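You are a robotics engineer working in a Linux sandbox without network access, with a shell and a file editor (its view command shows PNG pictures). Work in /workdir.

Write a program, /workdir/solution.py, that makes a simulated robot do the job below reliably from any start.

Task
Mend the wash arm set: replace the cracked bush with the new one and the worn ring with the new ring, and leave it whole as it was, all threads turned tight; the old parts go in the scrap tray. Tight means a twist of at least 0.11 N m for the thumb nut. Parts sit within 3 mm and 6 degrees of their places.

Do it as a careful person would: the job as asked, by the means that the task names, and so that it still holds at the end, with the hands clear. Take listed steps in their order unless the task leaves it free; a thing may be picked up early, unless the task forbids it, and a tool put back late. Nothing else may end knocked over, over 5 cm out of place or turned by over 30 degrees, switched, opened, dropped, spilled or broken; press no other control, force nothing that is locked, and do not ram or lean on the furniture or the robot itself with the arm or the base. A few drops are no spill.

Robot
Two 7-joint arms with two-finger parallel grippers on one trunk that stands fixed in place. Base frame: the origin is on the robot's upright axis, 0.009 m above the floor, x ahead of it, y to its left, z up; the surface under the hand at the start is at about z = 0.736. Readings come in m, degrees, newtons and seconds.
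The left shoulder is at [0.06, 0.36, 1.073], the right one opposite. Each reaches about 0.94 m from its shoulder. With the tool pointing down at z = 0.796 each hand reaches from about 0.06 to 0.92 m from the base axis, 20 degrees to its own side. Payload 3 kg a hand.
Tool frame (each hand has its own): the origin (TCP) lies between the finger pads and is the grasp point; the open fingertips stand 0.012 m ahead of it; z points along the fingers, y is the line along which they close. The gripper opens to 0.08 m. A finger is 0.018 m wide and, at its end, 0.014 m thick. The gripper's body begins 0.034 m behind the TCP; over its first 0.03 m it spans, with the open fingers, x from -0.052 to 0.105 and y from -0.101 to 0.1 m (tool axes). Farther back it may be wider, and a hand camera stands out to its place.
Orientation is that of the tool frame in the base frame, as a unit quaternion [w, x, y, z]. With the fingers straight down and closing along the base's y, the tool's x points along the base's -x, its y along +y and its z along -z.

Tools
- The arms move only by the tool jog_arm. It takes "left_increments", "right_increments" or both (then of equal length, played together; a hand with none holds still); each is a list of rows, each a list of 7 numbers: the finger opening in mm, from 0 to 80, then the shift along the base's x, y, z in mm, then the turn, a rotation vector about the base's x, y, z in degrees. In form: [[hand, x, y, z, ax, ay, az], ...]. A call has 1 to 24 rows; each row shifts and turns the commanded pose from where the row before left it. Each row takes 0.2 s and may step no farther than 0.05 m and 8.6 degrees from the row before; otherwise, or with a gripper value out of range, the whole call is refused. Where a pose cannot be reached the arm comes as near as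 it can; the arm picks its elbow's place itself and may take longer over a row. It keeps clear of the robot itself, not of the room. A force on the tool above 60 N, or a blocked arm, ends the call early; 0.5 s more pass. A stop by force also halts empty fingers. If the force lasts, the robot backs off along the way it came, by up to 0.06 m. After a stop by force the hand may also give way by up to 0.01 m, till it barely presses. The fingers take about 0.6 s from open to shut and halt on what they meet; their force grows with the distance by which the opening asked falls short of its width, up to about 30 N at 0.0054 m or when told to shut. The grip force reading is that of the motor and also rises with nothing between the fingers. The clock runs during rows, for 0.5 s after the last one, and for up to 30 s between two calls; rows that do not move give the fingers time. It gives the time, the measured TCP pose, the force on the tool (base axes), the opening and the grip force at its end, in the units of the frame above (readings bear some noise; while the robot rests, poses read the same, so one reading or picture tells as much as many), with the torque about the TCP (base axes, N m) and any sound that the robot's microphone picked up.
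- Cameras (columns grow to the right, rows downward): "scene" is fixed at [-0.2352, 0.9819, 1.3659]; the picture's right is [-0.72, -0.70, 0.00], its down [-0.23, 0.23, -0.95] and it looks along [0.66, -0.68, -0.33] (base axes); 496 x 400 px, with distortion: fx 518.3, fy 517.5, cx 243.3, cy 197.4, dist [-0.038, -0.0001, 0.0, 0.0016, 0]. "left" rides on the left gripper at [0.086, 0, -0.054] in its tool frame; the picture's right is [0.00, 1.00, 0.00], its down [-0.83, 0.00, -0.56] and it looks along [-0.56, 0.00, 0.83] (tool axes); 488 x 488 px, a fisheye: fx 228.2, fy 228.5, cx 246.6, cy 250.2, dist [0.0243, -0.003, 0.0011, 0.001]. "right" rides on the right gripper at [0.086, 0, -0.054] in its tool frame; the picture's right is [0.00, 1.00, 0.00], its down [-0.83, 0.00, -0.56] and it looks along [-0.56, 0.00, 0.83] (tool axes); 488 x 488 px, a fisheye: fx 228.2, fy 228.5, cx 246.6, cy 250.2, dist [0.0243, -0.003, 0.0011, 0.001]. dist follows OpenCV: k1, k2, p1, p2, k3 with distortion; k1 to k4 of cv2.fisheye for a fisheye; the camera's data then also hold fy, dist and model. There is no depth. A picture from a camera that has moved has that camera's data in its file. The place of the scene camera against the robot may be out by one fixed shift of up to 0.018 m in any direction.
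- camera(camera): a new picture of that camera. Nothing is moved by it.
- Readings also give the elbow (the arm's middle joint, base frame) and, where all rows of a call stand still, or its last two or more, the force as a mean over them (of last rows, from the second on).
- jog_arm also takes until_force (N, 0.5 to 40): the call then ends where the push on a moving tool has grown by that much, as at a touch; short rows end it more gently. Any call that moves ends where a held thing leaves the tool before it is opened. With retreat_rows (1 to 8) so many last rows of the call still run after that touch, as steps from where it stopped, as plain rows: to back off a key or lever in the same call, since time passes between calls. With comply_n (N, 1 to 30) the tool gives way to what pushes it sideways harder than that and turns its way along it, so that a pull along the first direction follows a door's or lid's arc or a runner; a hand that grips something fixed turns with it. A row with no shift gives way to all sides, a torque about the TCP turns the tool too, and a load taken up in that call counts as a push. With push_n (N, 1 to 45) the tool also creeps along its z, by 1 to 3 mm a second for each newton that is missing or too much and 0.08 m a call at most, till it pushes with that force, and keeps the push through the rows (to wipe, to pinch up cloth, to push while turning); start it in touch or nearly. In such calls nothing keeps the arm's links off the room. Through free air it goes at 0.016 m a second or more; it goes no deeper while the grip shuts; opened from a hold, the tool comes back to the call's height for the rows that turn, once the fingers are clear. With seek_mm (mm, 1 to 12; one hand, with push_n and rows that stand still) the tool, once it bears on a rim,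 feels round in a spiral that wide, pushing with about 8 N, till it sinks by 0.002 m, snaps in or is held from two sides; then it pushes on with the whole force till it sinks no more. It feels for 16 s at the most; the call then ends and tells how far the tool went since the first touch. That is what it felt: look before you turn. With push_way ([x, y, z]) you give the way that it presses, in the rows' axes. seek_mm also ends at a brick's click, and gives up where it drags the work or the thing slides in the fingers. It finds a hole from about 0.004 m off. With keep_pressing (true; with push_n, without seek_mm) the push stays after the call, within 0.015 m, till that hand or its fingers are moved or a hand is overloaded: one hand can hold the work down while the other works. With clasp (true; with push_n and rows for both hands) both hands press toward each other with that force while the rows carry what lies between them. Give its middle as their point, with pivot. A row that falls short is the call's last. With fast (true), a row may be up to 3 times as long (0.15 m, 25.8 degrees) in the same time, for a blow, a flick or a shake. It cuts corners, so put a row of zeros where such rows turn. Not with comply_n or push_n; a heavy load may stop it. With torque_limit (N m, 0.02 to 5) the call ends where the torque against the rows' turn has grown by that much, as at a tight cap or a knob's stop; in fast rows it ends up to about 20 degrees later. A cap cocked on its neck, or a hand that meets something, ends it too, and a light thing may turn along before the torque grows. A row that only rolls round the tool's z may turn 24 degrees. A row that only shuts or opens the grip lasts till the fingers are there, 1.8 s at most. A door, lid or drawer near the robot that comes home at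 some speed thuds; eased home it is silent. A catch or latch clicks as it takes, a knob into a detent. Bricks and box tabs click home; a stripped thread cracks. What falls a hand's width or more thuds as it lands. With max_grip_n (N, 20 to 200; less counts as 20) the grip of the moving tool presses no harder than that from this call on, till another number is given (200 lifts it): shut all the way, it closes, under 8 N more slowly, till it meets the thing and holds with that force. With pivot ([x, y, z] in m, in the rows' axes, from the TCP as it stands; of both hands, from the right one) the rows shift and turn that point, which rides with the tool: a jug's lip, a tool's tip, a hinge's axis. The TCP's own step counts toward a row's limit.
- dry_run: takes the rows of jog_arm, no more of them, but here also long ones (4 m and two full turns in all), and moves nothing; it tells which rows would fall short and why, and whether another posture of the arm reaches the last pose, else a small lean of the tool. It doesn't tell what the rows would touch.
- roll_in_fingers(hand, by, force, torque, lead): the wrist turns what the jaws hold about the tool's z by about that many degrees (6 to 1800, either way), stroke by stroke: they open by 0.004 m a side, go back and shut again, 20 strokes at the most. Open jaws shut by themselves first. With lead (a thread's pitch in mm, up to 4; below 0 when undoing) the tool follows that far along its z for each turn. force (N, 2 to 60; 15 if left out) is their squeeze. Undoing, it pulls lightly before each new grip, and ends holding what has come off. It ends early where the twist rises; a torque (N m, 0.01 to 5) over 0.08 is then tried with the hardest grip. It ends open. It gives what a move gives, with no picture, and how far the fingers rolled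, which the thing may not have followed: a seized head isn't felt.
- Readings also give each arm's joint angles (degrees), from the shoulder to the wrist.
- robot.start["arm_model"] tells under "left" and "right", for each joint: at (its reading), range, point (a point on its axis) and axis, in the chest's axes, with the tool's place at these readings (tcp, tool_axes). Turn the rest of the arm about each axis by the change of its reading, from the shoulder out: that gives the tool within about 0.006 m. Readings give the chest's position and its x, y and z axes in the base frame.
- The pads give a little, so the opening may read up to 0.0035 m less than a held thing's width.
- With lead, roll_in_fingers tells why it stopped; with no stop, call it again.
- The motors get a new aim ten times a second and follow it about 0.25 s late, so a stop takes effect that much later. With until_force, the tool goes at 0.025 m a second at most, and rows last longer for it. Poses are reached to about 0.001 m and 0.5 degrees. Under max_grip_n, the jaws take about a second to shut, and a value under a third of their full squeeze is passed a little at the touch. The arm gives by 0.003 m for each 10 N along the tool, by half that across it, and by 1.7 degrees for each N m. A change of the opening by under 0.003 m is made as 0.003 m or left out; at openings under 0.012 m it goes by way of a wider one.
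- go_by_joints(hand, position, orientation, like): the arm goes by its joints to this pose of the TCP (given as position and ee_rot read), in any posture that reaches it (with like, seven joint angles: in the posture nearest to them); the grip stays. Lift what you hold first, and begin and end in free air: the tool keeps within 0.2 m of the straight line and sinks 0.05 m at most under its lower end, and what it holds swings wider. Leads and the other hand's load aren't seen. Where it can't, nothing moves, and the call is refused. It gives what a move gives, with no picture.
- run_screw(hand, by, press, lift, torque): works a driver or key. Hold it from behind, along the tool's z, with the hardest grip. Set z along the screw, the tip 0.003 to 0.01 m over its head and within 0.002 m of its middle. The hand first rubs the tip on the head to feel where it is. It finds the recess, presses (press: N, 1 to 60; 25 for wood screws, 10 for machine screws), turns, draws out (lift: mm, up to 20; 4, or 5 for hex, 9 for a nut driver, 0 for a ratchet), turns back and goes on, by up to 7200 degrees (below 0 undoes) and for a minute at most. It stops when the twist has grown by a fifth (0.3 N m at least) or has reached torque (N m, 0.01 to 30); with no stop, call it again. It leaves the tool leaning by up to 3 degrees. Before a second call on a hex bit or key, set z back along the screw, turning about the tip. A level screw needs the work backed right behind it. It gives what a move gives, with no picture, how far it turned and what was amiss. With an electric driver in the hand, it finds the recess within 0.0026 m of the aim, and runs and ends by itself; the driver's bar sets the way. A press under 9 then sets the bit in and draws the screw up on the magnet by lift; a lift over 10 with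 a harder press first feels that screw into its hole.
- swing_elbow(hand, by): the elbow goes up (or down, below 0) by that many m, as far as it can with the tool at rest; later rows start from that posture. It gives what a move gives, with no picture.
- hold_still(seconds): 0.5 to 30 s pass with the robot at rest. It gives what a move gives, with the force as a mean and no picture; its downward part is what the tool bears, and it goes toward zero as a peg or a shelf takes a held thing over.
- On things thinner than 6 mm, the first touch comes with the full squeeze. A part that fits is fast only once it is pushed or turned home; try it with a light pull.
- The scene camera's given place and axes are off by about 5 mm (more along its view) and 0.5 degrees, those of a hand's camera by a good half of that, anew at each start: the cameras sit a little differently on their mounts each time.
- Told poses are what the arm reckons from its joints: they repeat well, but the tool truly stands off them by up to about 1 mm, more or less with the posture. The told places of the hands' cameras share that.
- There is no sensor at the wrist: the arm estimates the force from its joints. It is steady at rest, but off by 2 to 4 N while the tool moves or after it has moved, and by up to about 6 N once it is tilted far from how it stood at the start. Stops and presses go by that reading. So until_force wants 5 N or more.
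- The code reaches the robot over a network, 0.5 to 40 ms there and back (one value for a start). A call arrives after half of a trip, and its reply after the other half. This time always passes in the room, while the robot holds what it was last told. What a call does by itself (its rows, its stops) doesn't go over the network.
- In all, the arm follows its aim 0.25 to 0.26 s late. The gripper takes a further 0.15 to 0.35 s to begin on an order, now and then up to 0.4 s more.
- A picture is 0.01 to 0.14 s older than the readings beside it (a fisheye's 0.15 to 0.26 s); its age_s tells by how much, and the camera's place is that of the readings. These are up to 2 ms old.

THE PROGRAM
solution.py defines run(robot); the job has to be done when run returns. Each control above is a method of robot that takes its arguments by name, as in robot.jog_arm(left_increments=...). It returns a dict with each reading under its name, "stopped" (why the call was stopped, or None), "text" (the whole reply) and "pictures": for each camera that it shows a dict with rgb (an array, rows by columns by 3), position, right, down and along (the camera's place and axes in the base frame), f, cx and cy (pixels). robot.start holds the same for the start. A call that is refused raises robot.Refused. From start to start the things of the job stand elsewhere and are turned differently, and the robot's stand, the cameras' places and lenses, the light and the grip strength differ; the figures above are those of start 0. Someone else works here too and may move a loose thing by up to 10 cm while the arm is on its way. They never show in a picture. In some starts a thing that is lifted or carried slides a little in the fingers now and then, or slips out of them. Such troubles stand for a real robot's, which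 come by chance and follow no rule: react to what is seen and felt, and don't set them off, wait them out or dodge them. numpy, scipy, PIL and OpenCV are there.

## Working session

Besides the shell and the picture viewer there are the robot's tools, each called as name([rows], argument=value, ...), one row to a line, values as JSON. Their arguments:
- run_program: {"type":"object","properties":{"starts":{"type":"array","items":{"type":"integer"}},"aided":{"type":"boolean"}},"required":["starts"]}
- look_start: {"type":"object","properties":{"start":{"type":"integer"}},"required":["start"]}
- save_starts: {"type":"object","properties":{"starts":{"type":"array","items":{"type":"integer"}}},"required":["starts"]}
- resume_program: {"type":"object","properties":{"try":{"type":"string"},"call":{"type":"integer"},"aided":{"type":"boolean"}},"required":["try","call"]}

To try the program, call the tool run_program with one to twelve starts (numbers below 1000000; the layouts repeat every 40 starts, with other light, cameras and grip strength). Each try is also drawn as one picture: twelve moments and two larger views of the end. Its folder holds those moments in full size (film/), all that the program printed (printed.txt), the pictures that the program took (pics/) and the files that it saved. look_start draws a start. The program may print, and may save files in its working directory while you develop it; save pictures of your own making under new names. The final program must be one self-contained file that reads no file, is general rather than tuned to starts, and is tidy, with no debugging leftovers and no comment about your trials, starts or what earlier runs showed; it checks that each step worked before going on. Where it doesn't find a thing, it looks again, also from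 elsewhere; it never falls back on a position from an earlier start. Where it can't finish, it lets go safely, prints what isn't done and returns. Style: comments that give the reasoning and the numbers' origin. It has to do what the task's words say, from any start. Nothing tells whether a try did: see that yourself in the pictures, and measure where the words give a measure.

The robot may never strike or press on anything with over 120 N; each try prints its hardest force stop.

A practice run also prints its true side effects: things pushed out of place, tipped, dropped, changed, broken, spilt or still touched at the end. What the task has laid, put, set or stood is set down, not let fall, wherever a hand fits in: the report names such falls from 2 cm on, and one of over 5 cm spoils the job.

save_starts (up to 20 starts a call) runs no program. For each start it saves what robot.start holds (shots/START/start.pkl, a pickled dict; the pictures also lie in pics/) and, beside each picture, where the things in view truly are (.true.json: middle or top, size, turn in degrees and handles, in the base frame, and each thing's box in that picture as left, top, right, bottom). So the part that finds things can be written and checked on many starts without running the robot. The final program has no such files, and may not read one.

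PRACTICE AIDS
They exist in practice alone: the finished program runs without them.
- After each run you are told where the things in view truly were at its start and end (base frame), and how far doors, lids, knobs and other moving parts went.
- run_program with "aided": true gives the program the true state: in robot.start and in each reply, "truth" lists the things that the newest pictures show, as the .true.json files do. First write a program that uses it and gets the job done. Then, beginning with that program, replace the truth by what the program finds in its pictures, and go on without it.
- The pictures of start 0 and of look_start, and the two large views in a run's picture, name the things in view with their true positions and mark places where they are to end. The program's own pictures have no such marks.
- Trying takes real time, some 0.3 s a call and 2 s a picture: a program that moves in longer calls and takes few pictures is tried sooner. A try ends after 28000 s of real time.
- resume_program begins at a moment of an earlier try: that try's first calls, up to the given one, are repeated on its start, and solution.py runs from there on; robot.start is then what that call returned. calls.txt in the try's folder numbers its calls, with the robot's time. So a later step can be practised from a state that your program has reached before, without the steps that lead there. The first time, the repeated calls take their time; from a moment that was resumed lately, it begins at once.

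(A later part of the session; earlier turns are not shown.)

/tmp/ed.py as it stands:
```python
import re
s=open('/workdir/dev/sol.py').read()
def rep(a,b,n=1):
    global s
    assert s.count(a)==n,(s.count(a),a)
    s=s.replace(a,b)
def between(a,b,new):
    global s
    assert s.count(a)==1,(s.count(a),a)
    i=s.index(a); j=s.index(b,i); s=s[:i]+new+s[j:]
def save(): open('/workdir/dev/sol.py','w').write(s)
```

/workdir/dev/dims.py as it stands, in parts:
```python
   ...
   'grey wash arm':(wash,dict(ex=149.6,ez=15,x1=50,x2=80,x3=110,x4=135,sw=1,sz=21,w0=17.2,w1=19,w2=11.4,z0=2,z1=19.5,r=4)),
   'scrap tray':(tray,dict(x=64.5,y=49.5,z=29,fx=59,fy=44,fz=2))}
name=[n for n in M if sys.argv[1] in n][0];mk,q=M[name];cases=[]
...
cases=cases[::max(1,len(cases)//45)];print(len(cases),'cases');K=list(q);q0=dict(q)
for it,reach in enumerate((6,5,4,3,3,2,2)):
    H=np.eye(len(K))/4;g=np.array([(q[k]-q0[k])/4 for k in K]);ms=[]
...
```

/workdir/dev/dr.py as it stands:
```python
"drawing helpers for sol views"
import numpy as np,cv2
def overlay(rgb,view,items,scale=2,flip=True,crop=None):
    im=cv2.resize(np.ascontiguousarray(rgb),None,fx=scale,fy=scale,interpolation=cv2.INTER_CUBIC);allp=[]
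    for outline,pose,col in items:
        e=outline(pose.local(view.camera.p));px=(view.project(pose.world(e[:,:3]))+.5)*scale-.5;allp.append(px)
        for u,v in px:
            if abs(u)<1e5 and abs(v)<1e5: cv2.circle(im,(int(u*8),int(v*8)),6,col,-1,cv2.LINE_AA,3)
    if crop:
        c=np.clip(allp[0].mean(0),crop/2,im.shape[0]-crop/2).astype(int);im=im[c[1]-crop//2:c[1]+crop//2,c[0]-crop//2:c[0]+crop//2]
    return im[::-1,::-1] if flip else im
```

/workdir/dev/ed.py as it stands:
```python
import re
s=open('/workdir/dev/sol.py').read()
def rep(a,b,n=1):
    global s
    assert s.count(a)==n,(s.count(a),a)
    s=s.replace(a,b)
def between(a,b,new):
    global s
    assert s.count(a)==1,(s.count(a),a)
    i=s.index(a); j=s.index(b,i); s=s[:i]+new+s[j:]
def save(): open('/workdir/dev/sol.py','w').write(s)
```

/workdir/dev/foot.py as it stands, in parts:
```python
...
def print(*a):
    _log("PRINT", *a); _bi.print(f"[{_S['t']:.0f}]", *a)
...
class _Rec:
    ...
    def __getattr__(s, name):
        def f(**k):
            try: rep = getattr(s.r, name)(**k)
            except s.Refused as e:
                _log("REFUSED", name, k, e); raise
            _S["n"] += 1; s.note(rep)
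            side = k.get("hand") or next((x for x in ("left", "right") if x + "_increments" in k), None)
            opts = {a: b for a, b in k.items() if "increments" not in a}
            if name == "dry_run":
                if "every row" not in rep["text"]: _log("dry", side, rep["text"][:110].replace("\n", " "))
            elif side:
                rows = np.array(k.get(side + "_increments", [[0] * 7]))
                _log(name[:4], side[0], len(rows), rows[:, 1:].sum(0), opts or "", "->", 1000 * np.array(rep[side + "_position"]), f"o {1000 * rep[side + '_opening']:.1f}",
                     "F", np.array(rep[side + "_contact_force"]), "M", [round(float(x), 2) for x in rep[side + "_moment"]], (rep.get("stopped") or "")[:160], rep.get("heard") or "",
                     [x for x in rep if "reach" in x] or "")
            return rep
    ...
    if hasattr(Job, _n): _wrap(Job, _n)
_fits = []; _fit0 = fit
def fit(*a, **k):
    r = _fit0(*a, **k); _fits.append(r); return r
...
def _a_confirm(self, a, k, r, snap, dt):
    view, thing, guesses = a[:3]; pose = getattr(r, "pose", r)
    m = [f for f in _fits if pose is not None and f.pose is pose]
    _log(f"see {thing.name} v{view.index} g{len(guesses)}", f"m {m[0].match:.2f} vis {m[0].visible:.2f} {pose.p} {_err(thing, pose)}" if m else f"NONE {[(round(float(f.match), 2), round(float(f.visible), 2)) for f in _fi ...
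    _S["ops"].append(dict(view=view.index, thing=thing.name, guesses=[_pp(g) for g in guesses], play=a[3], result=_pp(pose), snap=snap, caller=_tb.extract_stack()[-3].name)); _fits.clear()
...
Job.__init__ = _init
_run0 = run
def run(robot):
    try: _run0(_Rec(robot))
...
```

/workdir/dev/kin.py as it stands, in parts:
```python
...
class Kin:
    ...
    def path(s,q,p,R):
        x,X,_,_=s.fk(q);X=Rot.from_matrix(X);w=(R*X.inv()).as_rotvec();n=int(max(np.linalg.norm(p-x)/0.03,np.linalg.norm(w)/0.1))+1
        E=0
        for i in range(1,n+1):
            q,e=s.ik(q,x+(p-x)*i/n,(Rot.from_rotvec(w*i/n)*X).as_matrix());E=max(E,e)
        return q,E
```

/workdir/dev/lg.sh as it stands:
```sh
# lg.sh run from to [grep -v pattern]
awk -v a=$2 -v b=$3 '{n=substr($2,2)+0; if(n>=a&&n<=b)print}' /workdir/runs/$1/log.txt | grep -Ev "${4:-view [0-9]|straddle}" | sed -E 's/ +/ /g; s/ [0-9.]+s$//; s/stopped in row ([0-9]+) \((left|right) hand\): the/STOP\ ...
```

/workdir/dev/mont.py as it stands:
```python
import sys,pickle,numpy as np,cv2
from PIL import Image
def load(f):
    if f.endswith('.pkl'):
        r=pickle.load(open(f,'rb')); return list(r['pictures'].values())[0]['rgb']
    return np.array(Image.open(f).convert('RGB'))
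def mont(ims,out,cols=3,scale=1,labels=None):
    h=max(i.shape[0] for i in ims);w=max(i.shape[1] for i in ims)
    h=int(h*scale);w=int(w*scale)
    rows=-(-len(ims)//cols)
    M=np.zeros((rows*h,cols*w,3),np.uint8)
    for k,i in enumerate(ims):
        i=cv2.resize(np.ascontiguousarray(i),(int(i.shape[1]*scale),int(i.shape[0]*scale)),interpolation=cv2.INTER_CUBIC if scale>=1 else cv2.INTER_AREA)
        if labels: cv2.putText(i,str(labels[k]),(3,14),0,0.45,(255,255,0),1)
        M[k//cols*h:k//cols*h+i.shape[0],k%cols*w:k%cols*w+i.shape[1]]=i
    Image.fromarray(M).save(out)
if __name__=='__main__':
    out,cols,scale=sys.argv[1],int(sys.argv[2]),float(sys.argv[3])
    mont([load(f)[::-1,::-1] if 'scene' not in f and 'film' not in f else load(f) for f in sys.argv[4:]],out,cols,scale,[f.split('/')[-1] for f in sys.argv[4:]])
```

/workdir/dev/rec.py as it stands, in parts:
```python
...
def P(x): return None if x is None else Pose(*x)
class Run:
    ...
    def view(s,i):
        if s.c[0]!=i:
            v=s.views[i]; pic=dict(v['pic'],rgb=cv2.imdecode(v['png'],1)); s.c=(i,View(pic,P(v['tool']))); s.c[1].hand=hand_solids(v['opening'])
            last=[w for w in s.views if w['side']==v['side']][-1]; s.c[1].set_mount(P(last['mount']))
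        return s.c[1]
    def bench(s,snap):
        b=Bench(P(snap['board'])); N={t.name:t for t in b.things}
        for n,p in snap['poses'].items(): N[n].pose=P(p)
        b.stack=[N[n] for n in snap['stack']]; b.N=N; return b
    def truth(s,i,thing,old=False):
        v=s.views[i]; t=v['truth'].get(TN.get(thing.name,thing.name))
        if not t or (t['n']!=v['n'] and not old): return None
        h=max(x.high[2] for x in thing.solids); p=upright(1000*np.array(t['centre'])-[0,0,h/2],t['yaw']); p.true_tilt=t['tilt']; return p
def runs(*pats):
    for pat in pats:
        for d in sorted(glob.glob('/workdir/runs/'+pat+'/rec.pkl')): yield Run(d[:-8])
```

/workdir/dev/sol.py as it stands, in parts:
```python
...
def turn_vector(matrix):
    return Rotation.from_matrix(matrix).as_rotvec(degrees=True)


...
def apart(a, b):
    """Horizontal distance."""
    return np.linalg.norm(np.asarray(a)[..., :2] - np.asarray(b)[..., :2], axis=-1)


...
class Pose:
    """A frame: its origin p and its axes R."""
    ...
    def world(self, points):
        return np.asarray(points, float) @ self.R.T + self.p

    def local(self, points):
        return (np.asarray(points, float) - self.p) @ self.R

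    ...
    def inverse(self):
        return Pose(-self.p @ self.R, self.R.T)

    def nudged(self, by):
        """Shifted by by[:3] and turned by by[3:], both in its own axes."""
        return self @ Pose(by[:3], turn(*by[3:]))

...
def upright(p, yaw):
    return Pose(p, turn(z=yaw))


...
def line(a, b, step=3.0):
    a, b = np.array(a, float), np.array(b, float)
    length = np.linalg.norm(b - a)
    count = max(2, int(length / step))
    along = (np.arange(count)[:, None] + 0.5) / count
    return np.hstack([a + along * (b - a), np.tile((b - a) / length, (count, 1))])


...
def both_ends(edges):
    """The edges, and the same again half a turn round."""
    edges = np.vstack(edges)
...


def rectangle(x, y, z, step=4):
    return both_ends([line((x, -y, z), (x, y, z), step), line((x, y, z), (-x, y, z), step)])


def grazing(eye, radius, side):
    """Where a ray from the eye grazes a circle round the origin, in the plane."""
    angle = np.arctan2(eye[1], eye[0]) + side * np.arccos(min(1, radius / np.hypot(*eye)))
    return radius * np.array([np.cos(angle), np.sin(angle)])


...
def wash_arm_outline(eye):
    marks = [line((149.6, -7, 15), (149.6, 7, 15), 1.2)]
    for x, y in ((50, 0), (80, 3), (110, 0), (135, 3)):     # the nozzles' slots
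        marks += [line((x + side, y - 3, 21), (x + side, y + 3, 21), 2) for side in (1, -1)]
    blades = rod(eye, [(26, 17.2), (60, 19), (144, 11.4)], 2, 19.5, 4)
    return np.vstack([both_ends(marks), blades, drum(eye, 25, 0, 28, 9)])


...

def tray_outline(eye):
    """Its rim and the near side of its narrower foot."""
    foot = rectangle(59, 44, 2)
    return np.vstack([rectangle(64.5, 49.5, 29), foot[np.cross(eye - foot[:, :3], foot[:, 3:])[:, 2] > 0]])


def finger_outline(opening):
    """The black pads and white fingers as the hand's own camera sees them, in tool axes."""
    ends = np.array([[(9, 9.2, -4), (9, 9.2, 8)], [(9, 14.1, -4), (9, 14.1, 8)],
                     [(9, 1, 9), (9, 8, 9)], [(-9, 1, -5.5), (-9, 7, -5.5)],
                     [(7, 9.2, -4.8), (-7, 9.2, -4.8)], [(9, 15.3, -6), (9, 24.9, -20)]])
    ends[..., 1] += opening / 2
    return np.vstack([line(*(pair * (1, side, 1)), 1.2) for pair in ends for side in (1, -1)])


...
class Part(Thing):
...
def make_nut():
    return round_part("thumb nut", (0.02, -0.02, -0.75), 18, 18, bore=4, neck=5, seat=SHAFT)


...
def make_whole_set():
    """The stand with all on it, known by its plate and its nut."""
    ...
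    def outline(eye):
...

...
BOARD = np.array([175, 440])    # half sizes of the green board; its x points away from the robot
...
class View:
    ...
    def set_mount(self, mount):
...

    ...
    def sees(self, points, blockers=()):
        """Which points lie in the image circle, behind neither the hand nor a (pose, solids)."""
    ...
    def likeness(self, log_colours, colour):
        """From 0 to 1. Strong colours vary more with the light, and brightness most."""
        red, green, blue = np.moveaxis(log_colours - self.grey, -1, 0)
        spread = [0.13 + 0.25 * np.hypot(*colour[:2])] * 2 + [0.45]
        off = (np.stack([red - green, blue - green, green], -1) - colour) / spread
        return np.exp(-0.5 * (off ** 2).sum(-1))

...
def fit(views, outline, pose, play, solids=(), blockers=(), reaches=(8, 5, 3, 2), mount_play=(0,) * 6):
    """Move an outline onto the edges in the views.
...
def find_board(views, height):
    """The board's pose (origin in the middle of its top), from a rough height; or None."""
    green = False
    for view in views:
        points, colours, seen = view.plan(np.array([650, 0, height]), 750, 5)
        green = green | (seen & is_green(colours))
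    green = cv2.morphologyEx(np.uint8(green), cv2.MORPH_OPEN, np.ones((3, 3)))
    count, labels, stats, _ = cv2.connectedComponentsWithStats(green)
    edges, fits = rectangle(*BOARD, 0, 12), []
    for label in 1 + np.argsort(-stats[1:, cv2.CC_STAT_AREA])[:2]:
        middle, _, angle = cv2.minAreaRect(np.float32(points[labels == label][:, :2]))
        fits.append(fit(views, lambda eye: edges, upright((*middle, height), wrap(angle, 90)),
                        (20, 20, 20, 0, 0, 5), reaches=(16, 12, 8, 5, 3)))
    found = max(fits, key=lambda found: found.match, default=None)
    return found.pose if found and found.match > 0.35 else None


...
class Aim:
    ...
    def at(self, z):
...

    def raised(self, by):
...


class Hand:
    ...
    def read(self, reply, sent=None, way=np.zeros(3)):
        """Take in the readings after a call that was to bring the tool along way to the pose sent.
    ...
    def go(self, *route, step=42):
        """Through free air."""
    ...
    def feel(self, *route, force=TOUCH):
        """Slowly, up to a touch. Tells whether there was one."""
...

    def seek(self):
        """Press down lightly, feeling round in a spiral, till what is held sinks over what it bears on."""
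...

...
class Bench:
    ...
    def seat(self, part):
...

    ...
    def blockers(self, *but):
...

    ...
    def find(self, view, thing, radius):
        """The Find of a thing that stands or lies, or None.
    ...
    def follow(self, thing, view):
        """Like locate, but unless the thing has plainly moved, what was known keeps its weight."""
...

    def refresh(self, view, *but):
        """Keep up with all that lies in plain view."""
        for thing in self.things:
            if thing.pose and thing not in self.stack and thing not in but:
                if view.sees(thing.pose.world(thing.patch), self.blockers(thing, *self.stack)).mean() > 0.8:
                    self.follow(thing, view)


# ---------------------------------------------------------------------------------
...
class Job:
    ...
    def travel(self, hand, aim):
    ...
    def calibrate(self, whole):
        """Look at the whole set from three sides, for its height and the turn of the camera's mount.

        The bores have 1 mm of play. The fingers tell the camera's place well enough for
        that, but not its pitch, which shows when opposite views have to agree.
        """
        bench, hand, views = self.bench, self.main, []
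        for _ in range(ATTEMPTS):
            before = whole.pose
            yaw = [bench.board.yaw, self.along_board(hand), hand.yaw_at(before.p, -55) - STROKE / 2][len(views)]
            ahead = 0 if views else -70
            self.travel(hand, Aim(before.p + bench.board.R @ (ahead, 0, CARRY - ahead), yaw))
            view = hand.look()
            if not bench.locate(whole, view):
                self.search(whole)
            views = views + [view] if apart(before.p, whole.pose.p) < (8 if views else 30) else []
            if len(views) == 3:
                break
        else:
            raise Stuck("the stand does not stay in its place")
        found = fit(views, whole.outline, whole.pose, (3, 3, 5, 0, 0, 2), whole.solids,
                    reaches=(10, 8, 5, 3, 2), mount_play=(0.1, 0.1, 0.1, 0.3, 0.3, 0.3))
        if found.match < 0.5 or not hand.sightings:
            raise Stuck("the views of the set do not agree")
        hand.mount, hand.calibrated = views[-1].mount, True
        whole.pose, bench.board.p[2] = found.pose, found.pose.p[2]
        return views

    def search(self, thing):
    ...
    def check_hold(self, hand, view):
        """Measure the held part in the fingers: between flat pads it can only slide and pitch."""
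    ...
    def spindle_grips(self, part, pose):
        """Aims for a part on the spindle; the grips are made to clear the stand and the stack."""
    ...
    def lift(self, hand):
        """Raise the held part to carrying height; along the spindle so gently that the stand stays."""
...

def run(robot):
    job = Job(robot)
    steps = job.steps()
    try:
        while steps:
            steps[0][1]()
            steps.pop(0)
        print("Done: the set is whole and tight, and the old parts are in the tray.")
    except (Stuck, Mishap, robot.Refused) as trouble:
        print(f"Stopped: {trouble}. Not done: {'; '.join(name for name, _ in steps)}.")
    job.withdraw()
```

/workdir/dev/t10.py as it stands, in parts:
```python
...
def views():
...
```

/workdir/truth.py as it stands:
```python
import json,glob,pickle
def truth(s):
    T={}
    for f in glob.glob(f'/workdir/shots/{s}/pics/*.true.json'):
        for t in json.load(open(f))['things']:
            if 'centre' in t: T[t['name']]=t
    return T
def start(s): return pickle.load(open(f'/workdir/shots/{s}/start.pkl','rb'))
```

View /tmp/a.png

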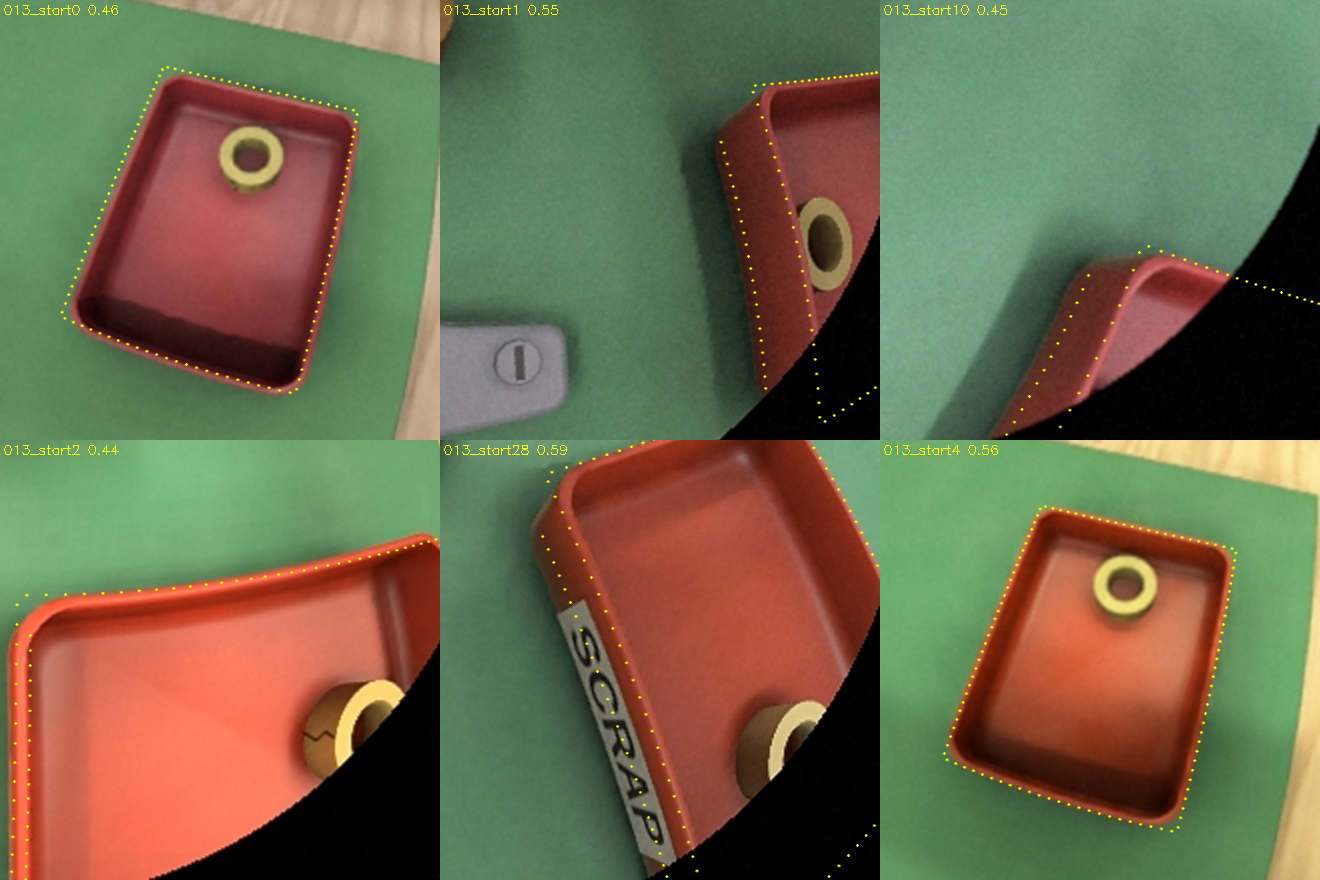

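```bash
cd /workdir/dev && sed -i 's/dict(x=64.5,y=49.5,z=29,fx=59,fy=44,fz=2)/dict(x=64.5,y=49.5,z=25,fx=64,fy=49,fz=1)/' dims.py && python3 dims.py tray '013*' | tail -4
```

```text
0.514 {'x': 63.8, 'y': 48.4, 'z': 28.0, 'fx': 63.6, 'fy': 48.6, 'fz': 3.3}
0.531 {'x': 63.7, 'y': 48.2, 'z': 28.2, 'fx': 63.6, 'fy': 48.7, 'fz': 3.4}
0.566 {'x': 63.6, 'y': 48.0, 'z': 28.3, 'fx': 63.7, 'fy': 48.7, 'fz': 3.5}
0.585 {'x': 63.5, 'y': 47.9, 'z': 28.4, 'fx': 63.7, 'fy': 48.7, 'fz': 3.6}
```

```bash
cd /workdir/dev && sed 's/^for it,reach in enumerate((6,5,4,3,3,2,2)):/for vw,*_ in cases: vw.gradients=gradients(np.dstack([np.float32(60*np.tanh(2*(vw.log[...,0]-vw.log[...,1]-vw.grey[0]+vw.grey[1]-.1)))]*3))\nfor it,reach in enumerate((8,6,5,4,3,3,2,2)):/' dims.py > dims2.py && python3 dims2.py tray '013*' | tail -3
```

```text
0.658 {'x': 65.9, 'y': 50.7, 'z': 28.1, 'fx': 65.0, 'fy': 49.9, 'fz': 5.2}
0.655 {'x': 65.9, 'y': 50.7, 'z': 28.2, 'fx': 65.0, 'fy': 49.9, 'fz': 5.2}
0.656 {'x': 65.9, 'y': 50.7, 'z': 28.2, 'fx': 65.0, 'fy': 49.9, 'fz': 5.2}
```

View /tmp/a.png

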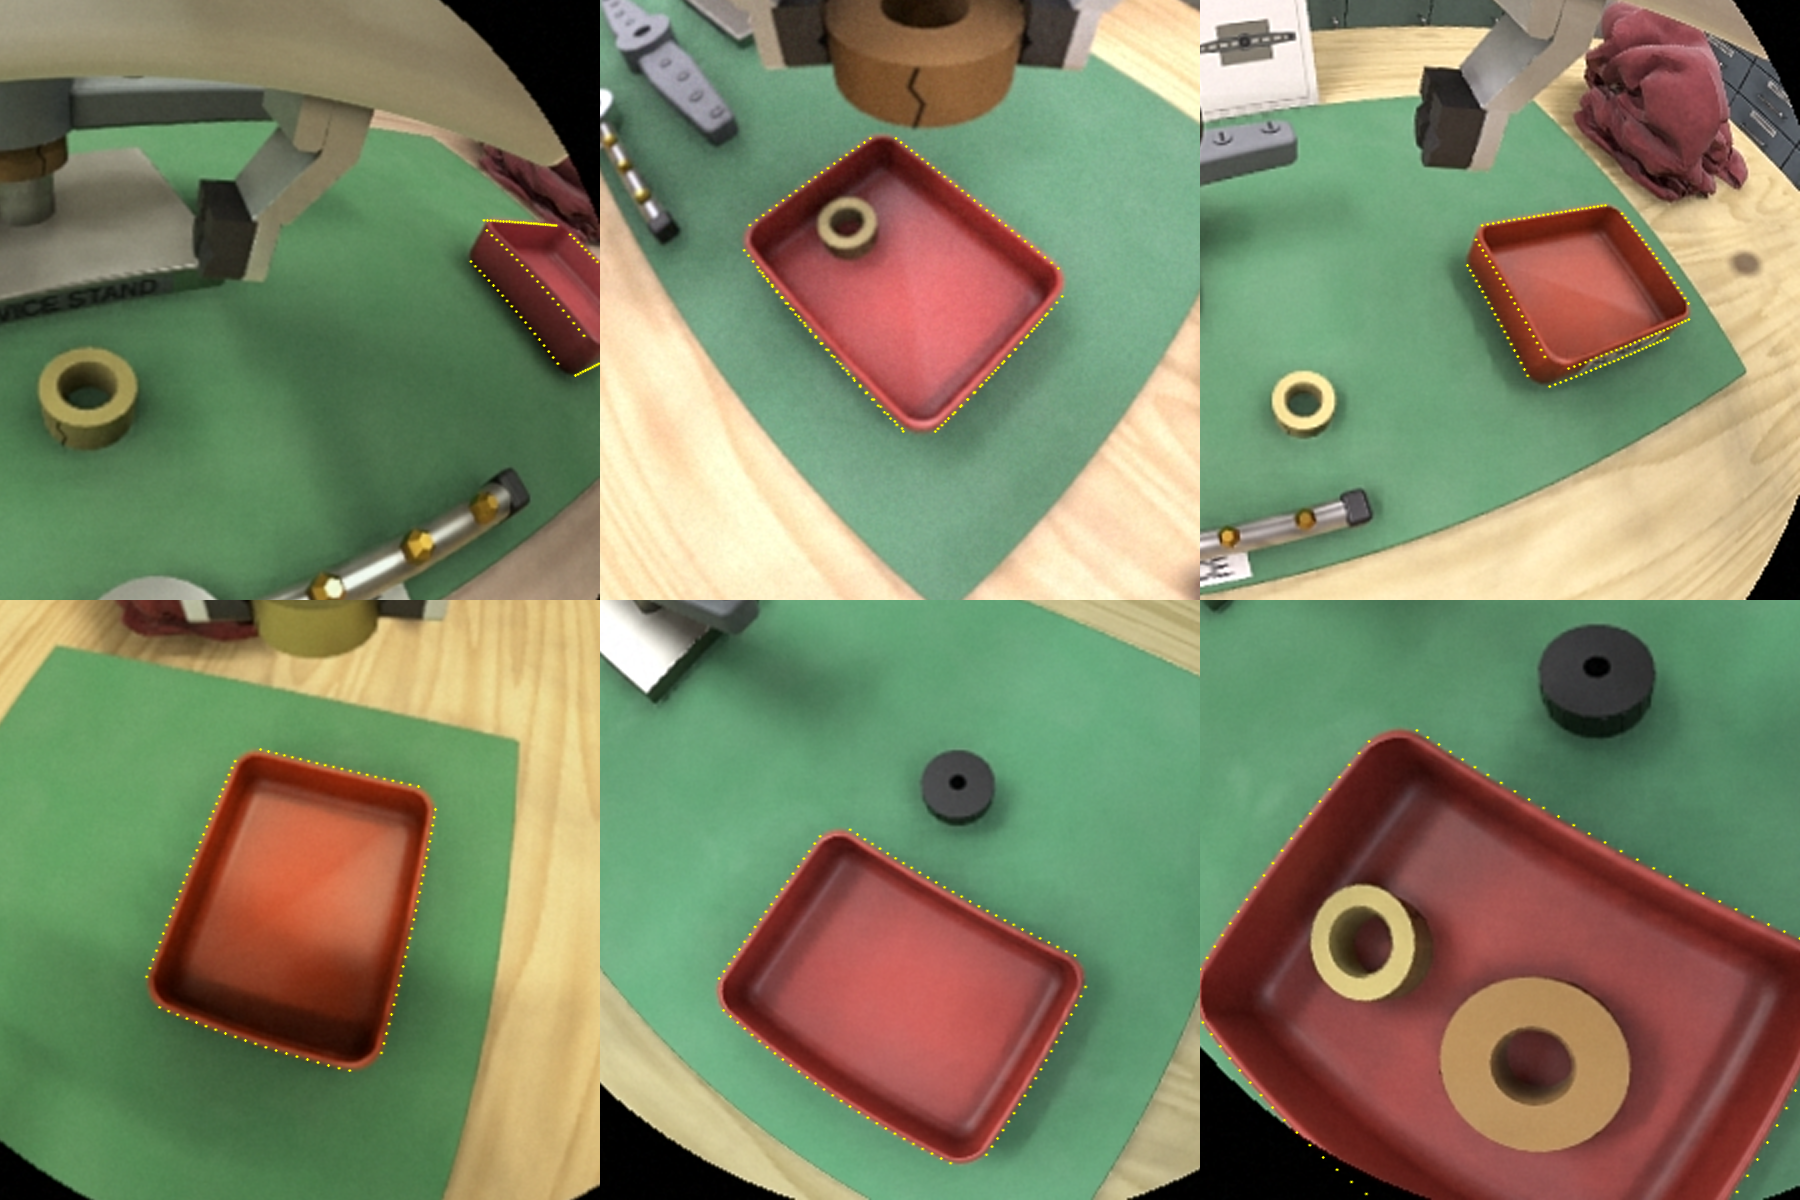

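```bash
cd /workdir/dev && cat > /tmp/e5.py <<'E'
exec(open('/workdir/dev/ed.py').read())
between('def rectangle(','def grazing','''def rectangle(x, y, z, step=4, corner=0):
    return both_ends([line((x, corner - y, z), (x, y - corner, z), step), line((x - corner, y, z), (corner - x, y, z), step)])


''')
between('def tray_outline','def finger_outline','''def tray_outline(eye):
    """Its rim and the near side of its foot, without the round corners."""
    rim, foot = (rectangle(64, 48.8, z, corner=8) for z in (28.3, 3.5))
    return np.vstack([rim, foot[np.cross(eye - foot[:, :3], foot[:, 3:])[:, 2] > 0]])


''')
rep("line((149.6, -7, 15), (149.6, 7, 15), 1.2)","line((149.2, -7, 16.7), (149.2, 7, 16.7), 1.2)")
rep("[(26, 17.2), (60, 19), (144, 11.4)], 2, 19.5, 4)","[(26, 16.8), (60, 18.3), (145, 10.9)], 0, 18.1, 2.2)")
rep("(0.02, -0.02, -0.75)","(0.02, 0, -1.1)")
save()
E
python3 /tmp/e5.py && cat > o6.py <<'E'
"re-fit things from truth+noise in recorded views: score and error stats"
import sys
from rec import *
rng=np.random.default_rng(0);R={}
for r in runs(sys.argv[1]):
    for i,v in enumerate(r.views):
        if not v['snap'] or i<5: continue
        b=r.bench(v['snap'])
        for th in b.things:
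            if not any(n in th.name for n in sys.argv[2:]): continue
            tp=r.truth(i,th)
            if tp is None or th in b.stack or any(th.name==h[0] for h in v['snap']['held'].values()): continue
            vw=r.view(i)
            if vw.sees(tp.world(th.patch),b.blockers(th,*b.stack)).mean()<.8: continue
            old=th.pose;th.pose=tp.nudged([*rng.normal(0,1.5,2),0,0,0,0]);f=b.find(vw,th,130);th.pose=old
            R.setdefault(th.name,[]).append((f.score,apart(f.pose.p,tp.p),f.doubt) if f else (0,0,1))
            if not f or apart(f.pose.p,tp.p)>1.5*f.doubt: print(r.name,i,th.name,np.array(R[th.name][-1]))
for n,a in R.items():
    a=np.array(a);print(n,len(a),'score',np.percentile(a[:,0],[2,10,50]),'err/doubt',np.percentile(a[:,1]/a[:,2],[50,90,100]))
E
(OMP_NUM_THREADS=1 python3 o6.py '013*' tray nut bush ring > /tmp/a.txt & OMP_NUM_THREADS=1 python3 o6.py '013*' stand arm; wait); cat /tmp/a.txt
```

```text
013_start28 56 steel rinse arm [0.45 2.02 1.09]
stand 322 score [0.62 0.71 0.77] err/doubt [0.18 0.51 1.14]
steel rinse arm 126 score [0.32 0.4  0.5 ] err/doubt [0.34 0.88 1.84]
grey wash arm 45 score [0.55 0.59 0.67] err/doubt [0.27 0.63 0.99]
013_start0 6 new bush [  0.32 104.47   6.68]
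013_start0 7 new bush [ 0.26 78.12  6.57]
013_start0 8 new bush [ 0.32 91.8   6.27]
013_start0 9 new bush [ 0.3  92.19  6.32]
013_start0 10 new bush [ 0.28 93.83  6.32]
013_start0 11 new bush [ 0.3  94.02  6.36]
013_start0 12 new bush [ 0.23 66.35  8.63]
013_start0 13 new bush [ 0.31 93.51  6.35]
013_start0 14 new bush [ 0.28 91.47  6.33]
013_start0 30 thumb nut [0 0 1]
013_start1 5 new bush [0 0 1]
013_start1 6 new bush [0 0 1]
013_start1 7 new bush [0 0 1]
013_start1 8 new bush [0 0 1]
013_start1 9 new bush [0 0 1]
013_start1 10 new bush [0 0 1]
013_start1 11 new bush [0 0 1]
013_start1 12 new bush [0 0 1]
013_start1 13 new bush [0 0 1]
013_start1 14 new bush [0 0 1]
013_start1 26 thumb nut [ 0.19 12.07  3.75]
013_start1 27 thumb nut [ 0.29 14.63  5.75]
013_start1 28 thumb nut [ 0.26 14.51  5.72]
013_start1 36 thumb nut [0 0 1]
013_start1 37 thumb nut [ 0.19 11.23  3.75]
013_start10 5 new ring [0.81 7.75 4.59]
013_start10 6 new ring [0 0 1]
013_start10 7 new ring [0 0 1]
013_start10 8 new ring [0 0 1]
013_start10 9 new ring [0 0 1]
013_start10 10 new ring [0 0 1]
013_start10 11 new ring [0 0 1]
013_start10 12 new ring [0 0 1]
013_start10 13 new ring [0 0 1]
013_start10 14 new ring [0 0 1]
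013_start10 15 new ring [0.83 6.86 4.03]
013_start10 16 new ring [0.82 6.65 4.03]
013_start10 23 new ring [0.96 4.56 2.9 ]
013_start10 29 thumb nut [0 0 1]
013_start10 30 thumb nut [ 0.31 12.27  5.5 ]
013_start10 41 new ring [0.97 4.88 2.88]
013_start10 42 new ring [0.95 4.99 2.88]
013_start10 53 thumb nut [0 0 1]
013_start2 28 thumb nut [ 0.31 15.96  5.82]
013_start2 46 worn ring [ 0.47 39.95 13.79]
013_start2 47 new ring [0.9  2.52 1.08]
013_start2 52 worn ring [  0.67 139.18  10.72]
013_start28 30 thumb nut [0.69 5.93 3.86]
013_start28 31 thumb nut [ 0.58 13.8   7.65]
013_start28 39 thumb nut [0.68 6.01 3.9 ]
013_start28 40 thumb nut [0.68 6.92 3.9 ]
013_start28 41 thumb nut [0.68 6.29 3.91]
013_start28 42 thumb nut [0.68 6.75 3.9 ]
013_start28 43 thumb nut [0.69 6.24 3.92]
013_start28 44 thumb nut [0.69 6.27 3.89]
013_start28 51 new ring [0.82 1.72 1.07]
013_start4 5 new bush [0 0 1]
013_start4 30 thumb nut [ 0.27 13.29  3.76]
013_start4 43 thumb nut [ 0.25 13.92  3.77]
013_start4 44 thumb nut [ 0.29 13.78  3.76]
013_start4 45 thumb nut [ 0.26 14.18  3.77]
013_start4 46 thumb nut [ 0.29 13.63  3.78]
013_start4 47 thumb nut [ 0.28 13.81  3.78]
013_start4 48 thumb nut [ 0.3  13.94  3.74]
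013_start4 65 thumb nut [0 0 1]
013_start5 18 new ring [0 0 1]
013_start5 21 new ring [0 0 1]
new bush 114 score [0.   0.24 0.78] err/doubt [ 0.41  1.15 15.64]
new ring 173 score [0.   0.47 0.8 ] err/doubt [0.52 1.34 2.35]
thumb nut 104 score [0.   0.28 0.71] err/doubt [0.38 2.54 3.76]
scrap tray 128 score [0.44 0.49 0.64] err/doubt [0.41 1.08 1.44]
worn ring 99 score [0.47 0.6  0.83] err/doubt [ 0.43  0.77 12.98]
cracked bush 82 score [0.66 0.78 0.86] err/doubt [0.3  0.61 1.24]
```

```bash
cd /workdir/dev && cat > o7.py <<'E'
"o7.py run:view:thing ... overlay truth (magenta) and find (yellow)"
import sys
from rec import *
ims=[];lab=[];C={}
for a in sys.argv[1:]:
    n,i,t=a.split(':');i=int(i);r=C.setdefault(n,None) or Run(n);C[n]=r;b=r.bench(r.views[i]['snap']);th=[x for x in b.things if t in x.name][0];vw=r.view(i);tp=r.truth(i,th,True)
    f=b.find(vw,th,130)
    im=overlay(vw.lens['rgb'],vw,[(lambda e:th.outline(e)[::4],tp,(255,0,255))]+([(th.outline,f.pose,(255,255,0))] if f else []),2 if th.long else 3,crop=400);ims.append(im);lab.append(f'{a} {f and round(f.score,2)}')
mont(ims,'/tmp/a.png',3,1,lab)
E
python3 o7.py 013_start4:44:nut 013_start1:26:nut 013_start28:40:nut 013_start2:52:worn 013_start28:56:rinse 013_start10:41:"new ring"
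```

```text
(no output)
```

View /tmp/a.png

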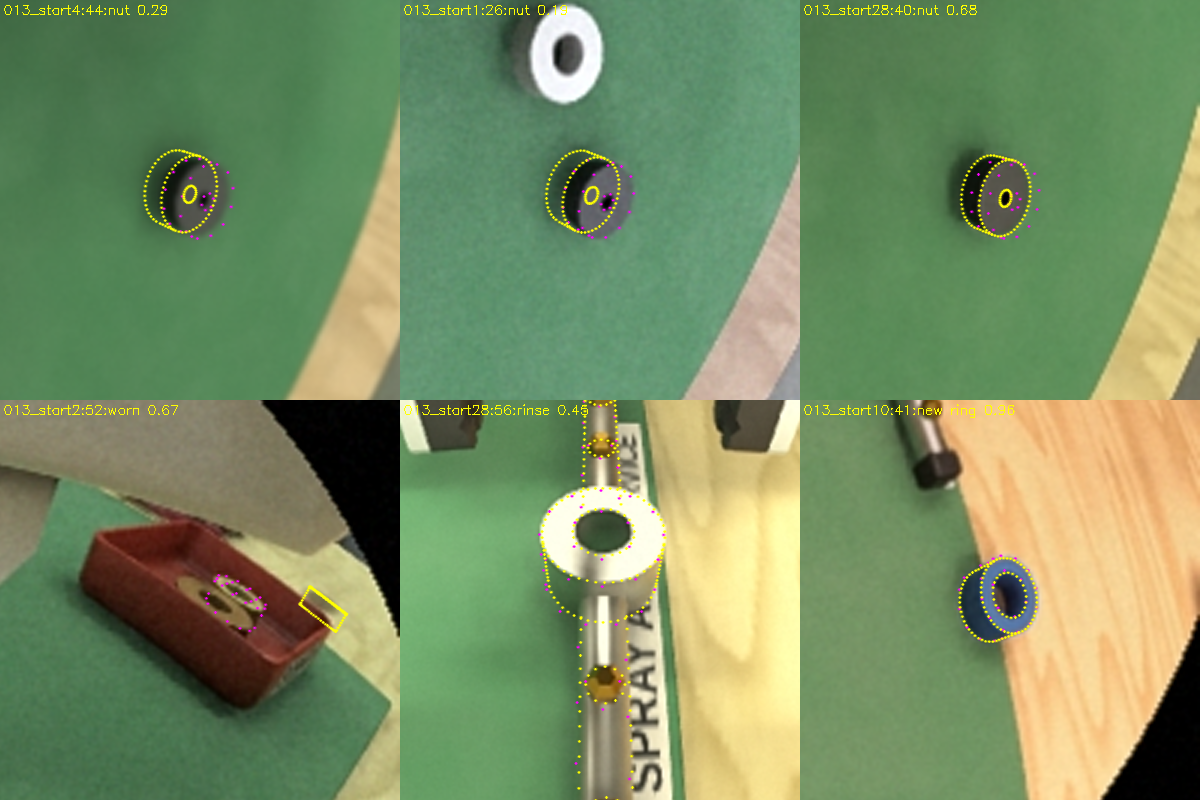

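```bash
cd /workdir/dev && cat > /tmp/e6.py <<'E'
exec(open('/workdir/dev/ed.py').read())
rep("(0.02, 0, -1.1)","(0.02, 0, -0.85)")
rep("* 2 + [0.45]","* 2 + [0.45 + 0.3 * abs(colour[2])]")
between('    def refresh(','\n\n# -----','''    def refresh(self, view, *but):
        """Keep up with all that lies near the hand and in plain view."""
        for thing in self.things:
            if thing.pose and thing not in (*self.stack, *but) and apart(thing.pose.p, view.tool.p) < 300:
                blockers = self.blockers(thing, *(self.stack if thing is self.stand else ()))
                if view.sees(thing.pose.world(thing.patch), blockers).mean() > 0.8:
                    self.follow(thing, view)
''')
rep('''        whole.pose, bench.board.p[2] = found.pose, found.pose.p[2]
''','''        whole.pose, bench.board.p[2] = found.pose, found.pose.p[2]
        bench.board = fit(views, board_outline, bench.board, (5, 5, 0, 0, 0, 0.5)).pose
''')
rep('''def finger_outline(''','''def board_outline(eye):
    return rectangle(*BOARD, 0, 12)


def finger_outline(''')
rep("    edges, fits = rectangle(*BOARD, 0, 12), []\n","    fits = []\n")
rep("fit(views, lambda eye: edges, upright(","fit(views, board_outline, upright(")
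save()
E
python3 /tmp/e6.py; cat > o8.py <<'E'
"true mount from truth poses vs calibrated"
import sys
from rec import *
from scipy.optimize import least_squares
for r in runs(sys.argv[1]):
    side=r.views[4]['side'];obs=[]
    for o in r.ops:
        v=r.views[o['view']]
        if v['side']!=side or not o['result'] or o['view']<5: continue
        b=r.bench(o['snap']);th=b.N[o['thing']];tp=r.truth(o['view'],th)
        if tp is None or th.name in('scrap tray','steel rinse arm') or tp.true_tilt>1: continue
        tool=P(v['tool']);pic=v['pic'];told=tool.inverse()@Pose(1000*np.asarray(pic['position']),np.column_stack([pic['right'],pic['down'],pic['along']]))
        top=th.patch.mean(0);d=(tool@P(v['mount'])@told).local(P(o['result']).world(top));obs.append((told,d/np.linalg.norm(d),tool.local(tp.world(top))))
    M=P([v for v in r.views if v['side']==side][-1]['mount']);F=P(r.views[4]['mount'])
    def res(x):
        m=Pose().nudged(x);o=[]
        for told,d,q in obs:
            p=(m@told).local(q);o.append(np.cross(p,d)/(1+np.linalg.norm(p)/300))
        return np.ravel(o)
    x0=np.r_[M.p,turn_vector(M.R)];s=least_squares(res,x0,loss='cauchy',f_scale=.4)
    print(r.name[4:],'true',s.x,'cal-true',x0-s.x,'fing rot',turn_vector(F.R),f'{np.median(abs(res(x0))):.2f}->{np.median(abs(s.fun)):.2f}')
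E
python3 o8.py '013*'
```

```text
start0 true [ 1.37  3.19  2.49 -0.15 -0.4  -0.32] cal-true [-0.48 -0.2   0.19 -0.03  0.13  0.29] fing rot [-0.04 -0.    0.04] 0.19->0.11
start1 true [ 1.08  3.88  1.59 -0.17  0.03 -0.26] cal-true [ 0.01 -0.02  0.1   0.01 -0.08 -0.  ] fing rot [ 0.04 -0.   -0.01] 0.10->0.09
start10 true [ 0.42  2.5  -1.64  0.1   0.    0.  ] cal-true [ 0.02 -0.39 -0.03 -0.07  0.    0.1 ] fing rot [-0.07 -0.    0.04] 0.11->0.07
start2 true [ 2.62 -1.03 -1.65 -0.23 -0.04  0.08] cal-true [-0.53 -0.01  0.08 -0.11  0.02 -0.08] fing rot [-0.14  0.    0.11] 0.14->0.10
start28 true [1.61 2.13 1.39 0.14 0.56 0.13] cal-true [-1.65  0.42  0.59 -0.28 -0.09 -0.3 ] fing rot [-0.01 -0.    0.01] 0.50->0.17
start4 true [-1.13  1.9  -1.05  0.03  0.2   0.24] cal-true [ 0.07  0.08 -0.13 -0.15 -0.17 -0.25] fing rot [-0.16 -0.    0.11] 0.19->0.12
start5 true [ 4.64  4.59 -6.92 -0.15 -0.2   0.24] cal-true [-0.91  0.05 -0.57 -0.04  0.21 -0.33] fing rot [-0.09 -0.    0.07] 0.20->0.06
start9 true [ 0.74 -0.03 -1.88 -0.38  0.02 -0.22] cal-true [ 0.09  0.27 -0.26  0.05  0.08 -0.01] fing rot [-0.09  0.    0.05] 0.12->0.11
```

```bash
cd /workdir/dev && cat > o8.py <<'E'
"true mount from truth poses vs calibrated with several plays"
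import sys
from rec import *
from scipy.optimize import least_squares
for r in runs(*sys.argv[1:]):
    side=r.views[4]['side'];obs=[]
    for o in r.ops:
        v=r.views[o['view']]
        if v['side']!=side or not o['result'] or o['view']<5: continue
        b=r.bench(o['snap']);th=b.N[o['thing']];tp=r.truth(o['view'],th)
        if tp is None or th.name in('scrap tray','steel rinse arm') or tp.true_tilt>1: continue
        tool=P(v['tool']);pic=v['pic'];told=tool.inverse()@Pose(1000*np.asarray(pic['position']),np.column_stack([pic['right'],pic['down'],pic['along']]))
        top=th.patch.mean(0);d=(tool@P(v['mount'])@told).local(P(o['result']).world(top));obs.append((told,d/np.linalg.norm(d),tool.local(tp.world(top))))
    M=P([v for v in r.views if v['side']==side][-1]['mount']);F=P(r.views[4]['mount'])
    def res(x):
        m=Pose().nudged(x);o=[]
        for told,d,q in obs:
            p=(m@told).local(q);o.append(np.cross(p,d)/(1+np.linalg.norm(p)/300))
        return np.ravel(o)
    X=lambda M:np.r_[M.p,turn_vector(M.R)];s=least_squares(res,X(M),loss='cauchy',f_scale=.4)
    print(r.name,f'best {np.mean(np.minimum(2,abs(s.fun))):.2f} fing',X(F)-s.x)
    W=make_whole_set();tp=r.truth(4,W)
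    for mp in ((.1,.1,.1,.3,.3,.3),(.5,.5,.1,.3,.3,.1)):
        V=[]
        for i in (2,3,4):
            V.append(r.view(i));V[-1].set_mount(F)
        f=fit(V,W.outline,tp,(3,3,5,0,0,2),W.solids,reaches=(10,8,5,3,2),mount_play=mp);x=X(V[0].mount)
        print('    ',f'{f.match:.2f} res {np.mean(np.minimum(2,abs(res(x)))):.2f}',x-s.x,f.pose.p-tp.p)
E
python3 o8.py '013*'
```

```text
013_start0 best 0.14 fing [-0.51 -0.28  0.19  0.11  0.4   0.35]
     0.84 res 0.23 [-0.48 -0.21  0.18 -0.02  0.17  0.29] [ 0.01  0.07 -6.79]
     0.85 res 0.24 [-0.25 -0.02  0.18  0.05  0.12  0.36] [ 0.06  0.02 -6.97]
013_start1 best 0.13 fing [ 0.    0.03  0.1   0.21 -0.03  0.24]
     0.87 res 0.14 [ 0.01 -0.03  0.1   0.01 -0.1  -0.01] [-0.02  0.21 -6.58]
     0.86 res 0.16 [ 0.03 -0.11  0.1  -0.05 -0.12  0.18] [ 0.02  0.18 -6.6 ]
013_start10 best 0.11 fing [-0.04 -0.4  -0.03 -0.17 -0.    0.04]
     0.84 res 0.15 [ 0.02 -0.35 -0.03 -0.11  0.01  0.13] [ 0.54 -0.01 -6.82]
     0.86 res 0.14 [ 0.37 -0.23 -0.03 -0.07 -0.06  0.07] [ 0.6  -0.   -7.08]
013_start2 best 0.14 fing [-0.56 -0.03  0.08  0.09  0.04  0.02]
     0.86 res 0.18 [-0.52 -0.    0.08 -0.09  0.01 -0.05] [-0.85 -0.46 -6.85]
     0.87 res 0.17 [-0.34  0.05  0.08 -0.08 -0.03  0.01] [-0.81 -0.48 -6.98]
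013_start28 best 0.30 fing [-1.66  0.44  0.59 -0.15 -0.56 -0.13]
     0.75 res 0.59 [-1.65  0.42  0.59 -0.27 -0.13 -0.37] [ 0.28 -0.81 -7.48]
     0.74 res 0.56 [-1.62  0.43  0.59 -0.3  -0.14 -0.17] [ 0.34 -0.88 -7.46]
013_start4 best 0.17 fing [ 0.11  0.05 -0.13 -0.19 -0.2  -0.13]
     0.80 res 0.26 [ 0.07  0.08 -0.13 -0.17 -0.14 -0.27] [ 0.07 -0.11 -6.05]
     0.81 res 0.25 [-0.31  0.18 -0.13 -0.12 -0.05 -0.16] [ 0.03 -0.17 -5.82]
013_start5 best 0.12 fing [-0.92  0.1  -0.58  0.06  0.2  -0.17]
     0.85 res 0.27 [-0.91  0.05 -0.58 -0.04  0.18 -0.28] [ 0.05 -0.53 -6.15]
     0.85 res 0.23 [-0.9  -0.04 -0.58 -0.07  0.17 -0.2 ] [ 0.05 -0.56 -6.16]
013_start9 best 0.15 fing [ 0.04  0.34 -0.26  0.29 -0.02  0.27]
     0.86 res 0.17 [ 0.09  0.25 -0.27  0.05  0.01  0.02] [ 0.71 -0.16 -6.17]
     0.87 res 0.18 [ 0.43  0.1  -0.27 -0.02 -0.06  0.2 ] [ 0.69 -0.23 -6.4 ]
```

```bash
cd /workdir/dev && python3 - <<'E'
import sys;sys.path.insert(0,'..')
from truth import *
K=[[round(x,3) for x in (*start(n)['left_position'][:2],*start(n)['right_position'][:2])] for n in range(40)]
s=open('foot.py').read()
s=s.replace("_run0 = run\n",f"_KEYS = np.array({K})\n_run0 = run\n")
s=s.replace("def run(robot):\n","def run(robot):\n    _S['layout'] = int(abs(_KEYS - [*robot.start['left_position'][:2], *robot.start['right_position'][:2]]).sum(1).argmin())\n")
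s=s.replace('''[x for x in rep if "reach" in x] or "")''','''[x for x in rep if "reach" in x] or "", "J", np.rint(rep[side + "_joint angles"]).astype(int),
                     {a: b for a, b in rep.items() if not a.startswith(("left", "right", "chest", "text", "truth", "pictures", "time", "stopped", "heard"))} or "")''')
s=s.replace('''f"m {m[0].match:.2f} vis''','''f"s {r.score:.2f} vis''')
open('foot.py','w').write(s)
E
sed -i 's/| cut -c1/| sed -E "s\/ ${J:-J} \\[[^]]*\\]\/\/" | cut -c1/' lg.sh
cat > x2.py <<'E'

_pick = Job.pick_up; _done = set()
def _pick2(self, part, *a):
    b = self.bench; was = part in b.stack; h = _pick(self, part, *a)
    if not was or part is b.nut or part in _done or _S["layout"] not in (1, 4, 9, 10): return h
    _done.add(part); out = open("exp.txt", "a", buffering=1)
    height = lambda: part.pose.p[2] - b.board.p[2]
    for k, off in enumerate([(2, 0, 0), (0, -2.5, 0), (-2.5, 2.5, 0)]):
        mode = "seek" if (_S["layout"] in (1, 9)) else "push"
        aim = min(self.spindle_grips(part, b.seat(part)), key=lambda x: abs(x.yaw - h.aim.yaw))
        def look():
            self.travel(h, replace(aim, p=aim.p + b.board.R @ (-60 * bool(part.back), 0, 0))); v = h.look(); self.check_hold(h, v); b.follow(b.stand, v)
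            return b.find(v, b.stand, 100).pose, h.hold
        s0, h0 = look()
        aim = min(self.spindle_grips(part, b.seat(part)), key=lambda x: abs(x.yaw - h.aim.yaw)); dn = replace(aim, p=aim.p + off)
        h.go(dn.at(self.carry), dn.raised(137 - part.seat), step=25); h.feel(dn.raised(100 - part.seat)); z1 = height(); t = _S["t"]
        if z1 > 110:
            if mode == "seek": h.seek()
            else: h.feel(dn.raised(100 - part.seat), force=15)
        z2, moved, t = height(), h.tool.p - dn.p, _S["t"] - t
        self.lift(h); s1, h1 = look()
        _bi.print(f"#{_S['n']} {part.name} {mode} {off}: h {z1:.1f} -> {z2:.1f} in {t:.0f}s tool moved {moved[:2]} stand {(s1.p - s0.p)[:2]} hold {h1.p - h0.p} {turn_vector(h1.R @ h0.R.T)}", file=out)
    return h
Job.pick_up = _pick2
E
cat sol.py foot.py x2.py > ../solution.py && python3 -m py_compile ../solution.py && rm -rf ../__pycache__; python3 -m pyflakes sol.py 2>&1 | head
```

```text
python3.13: No module named pyflakes
```

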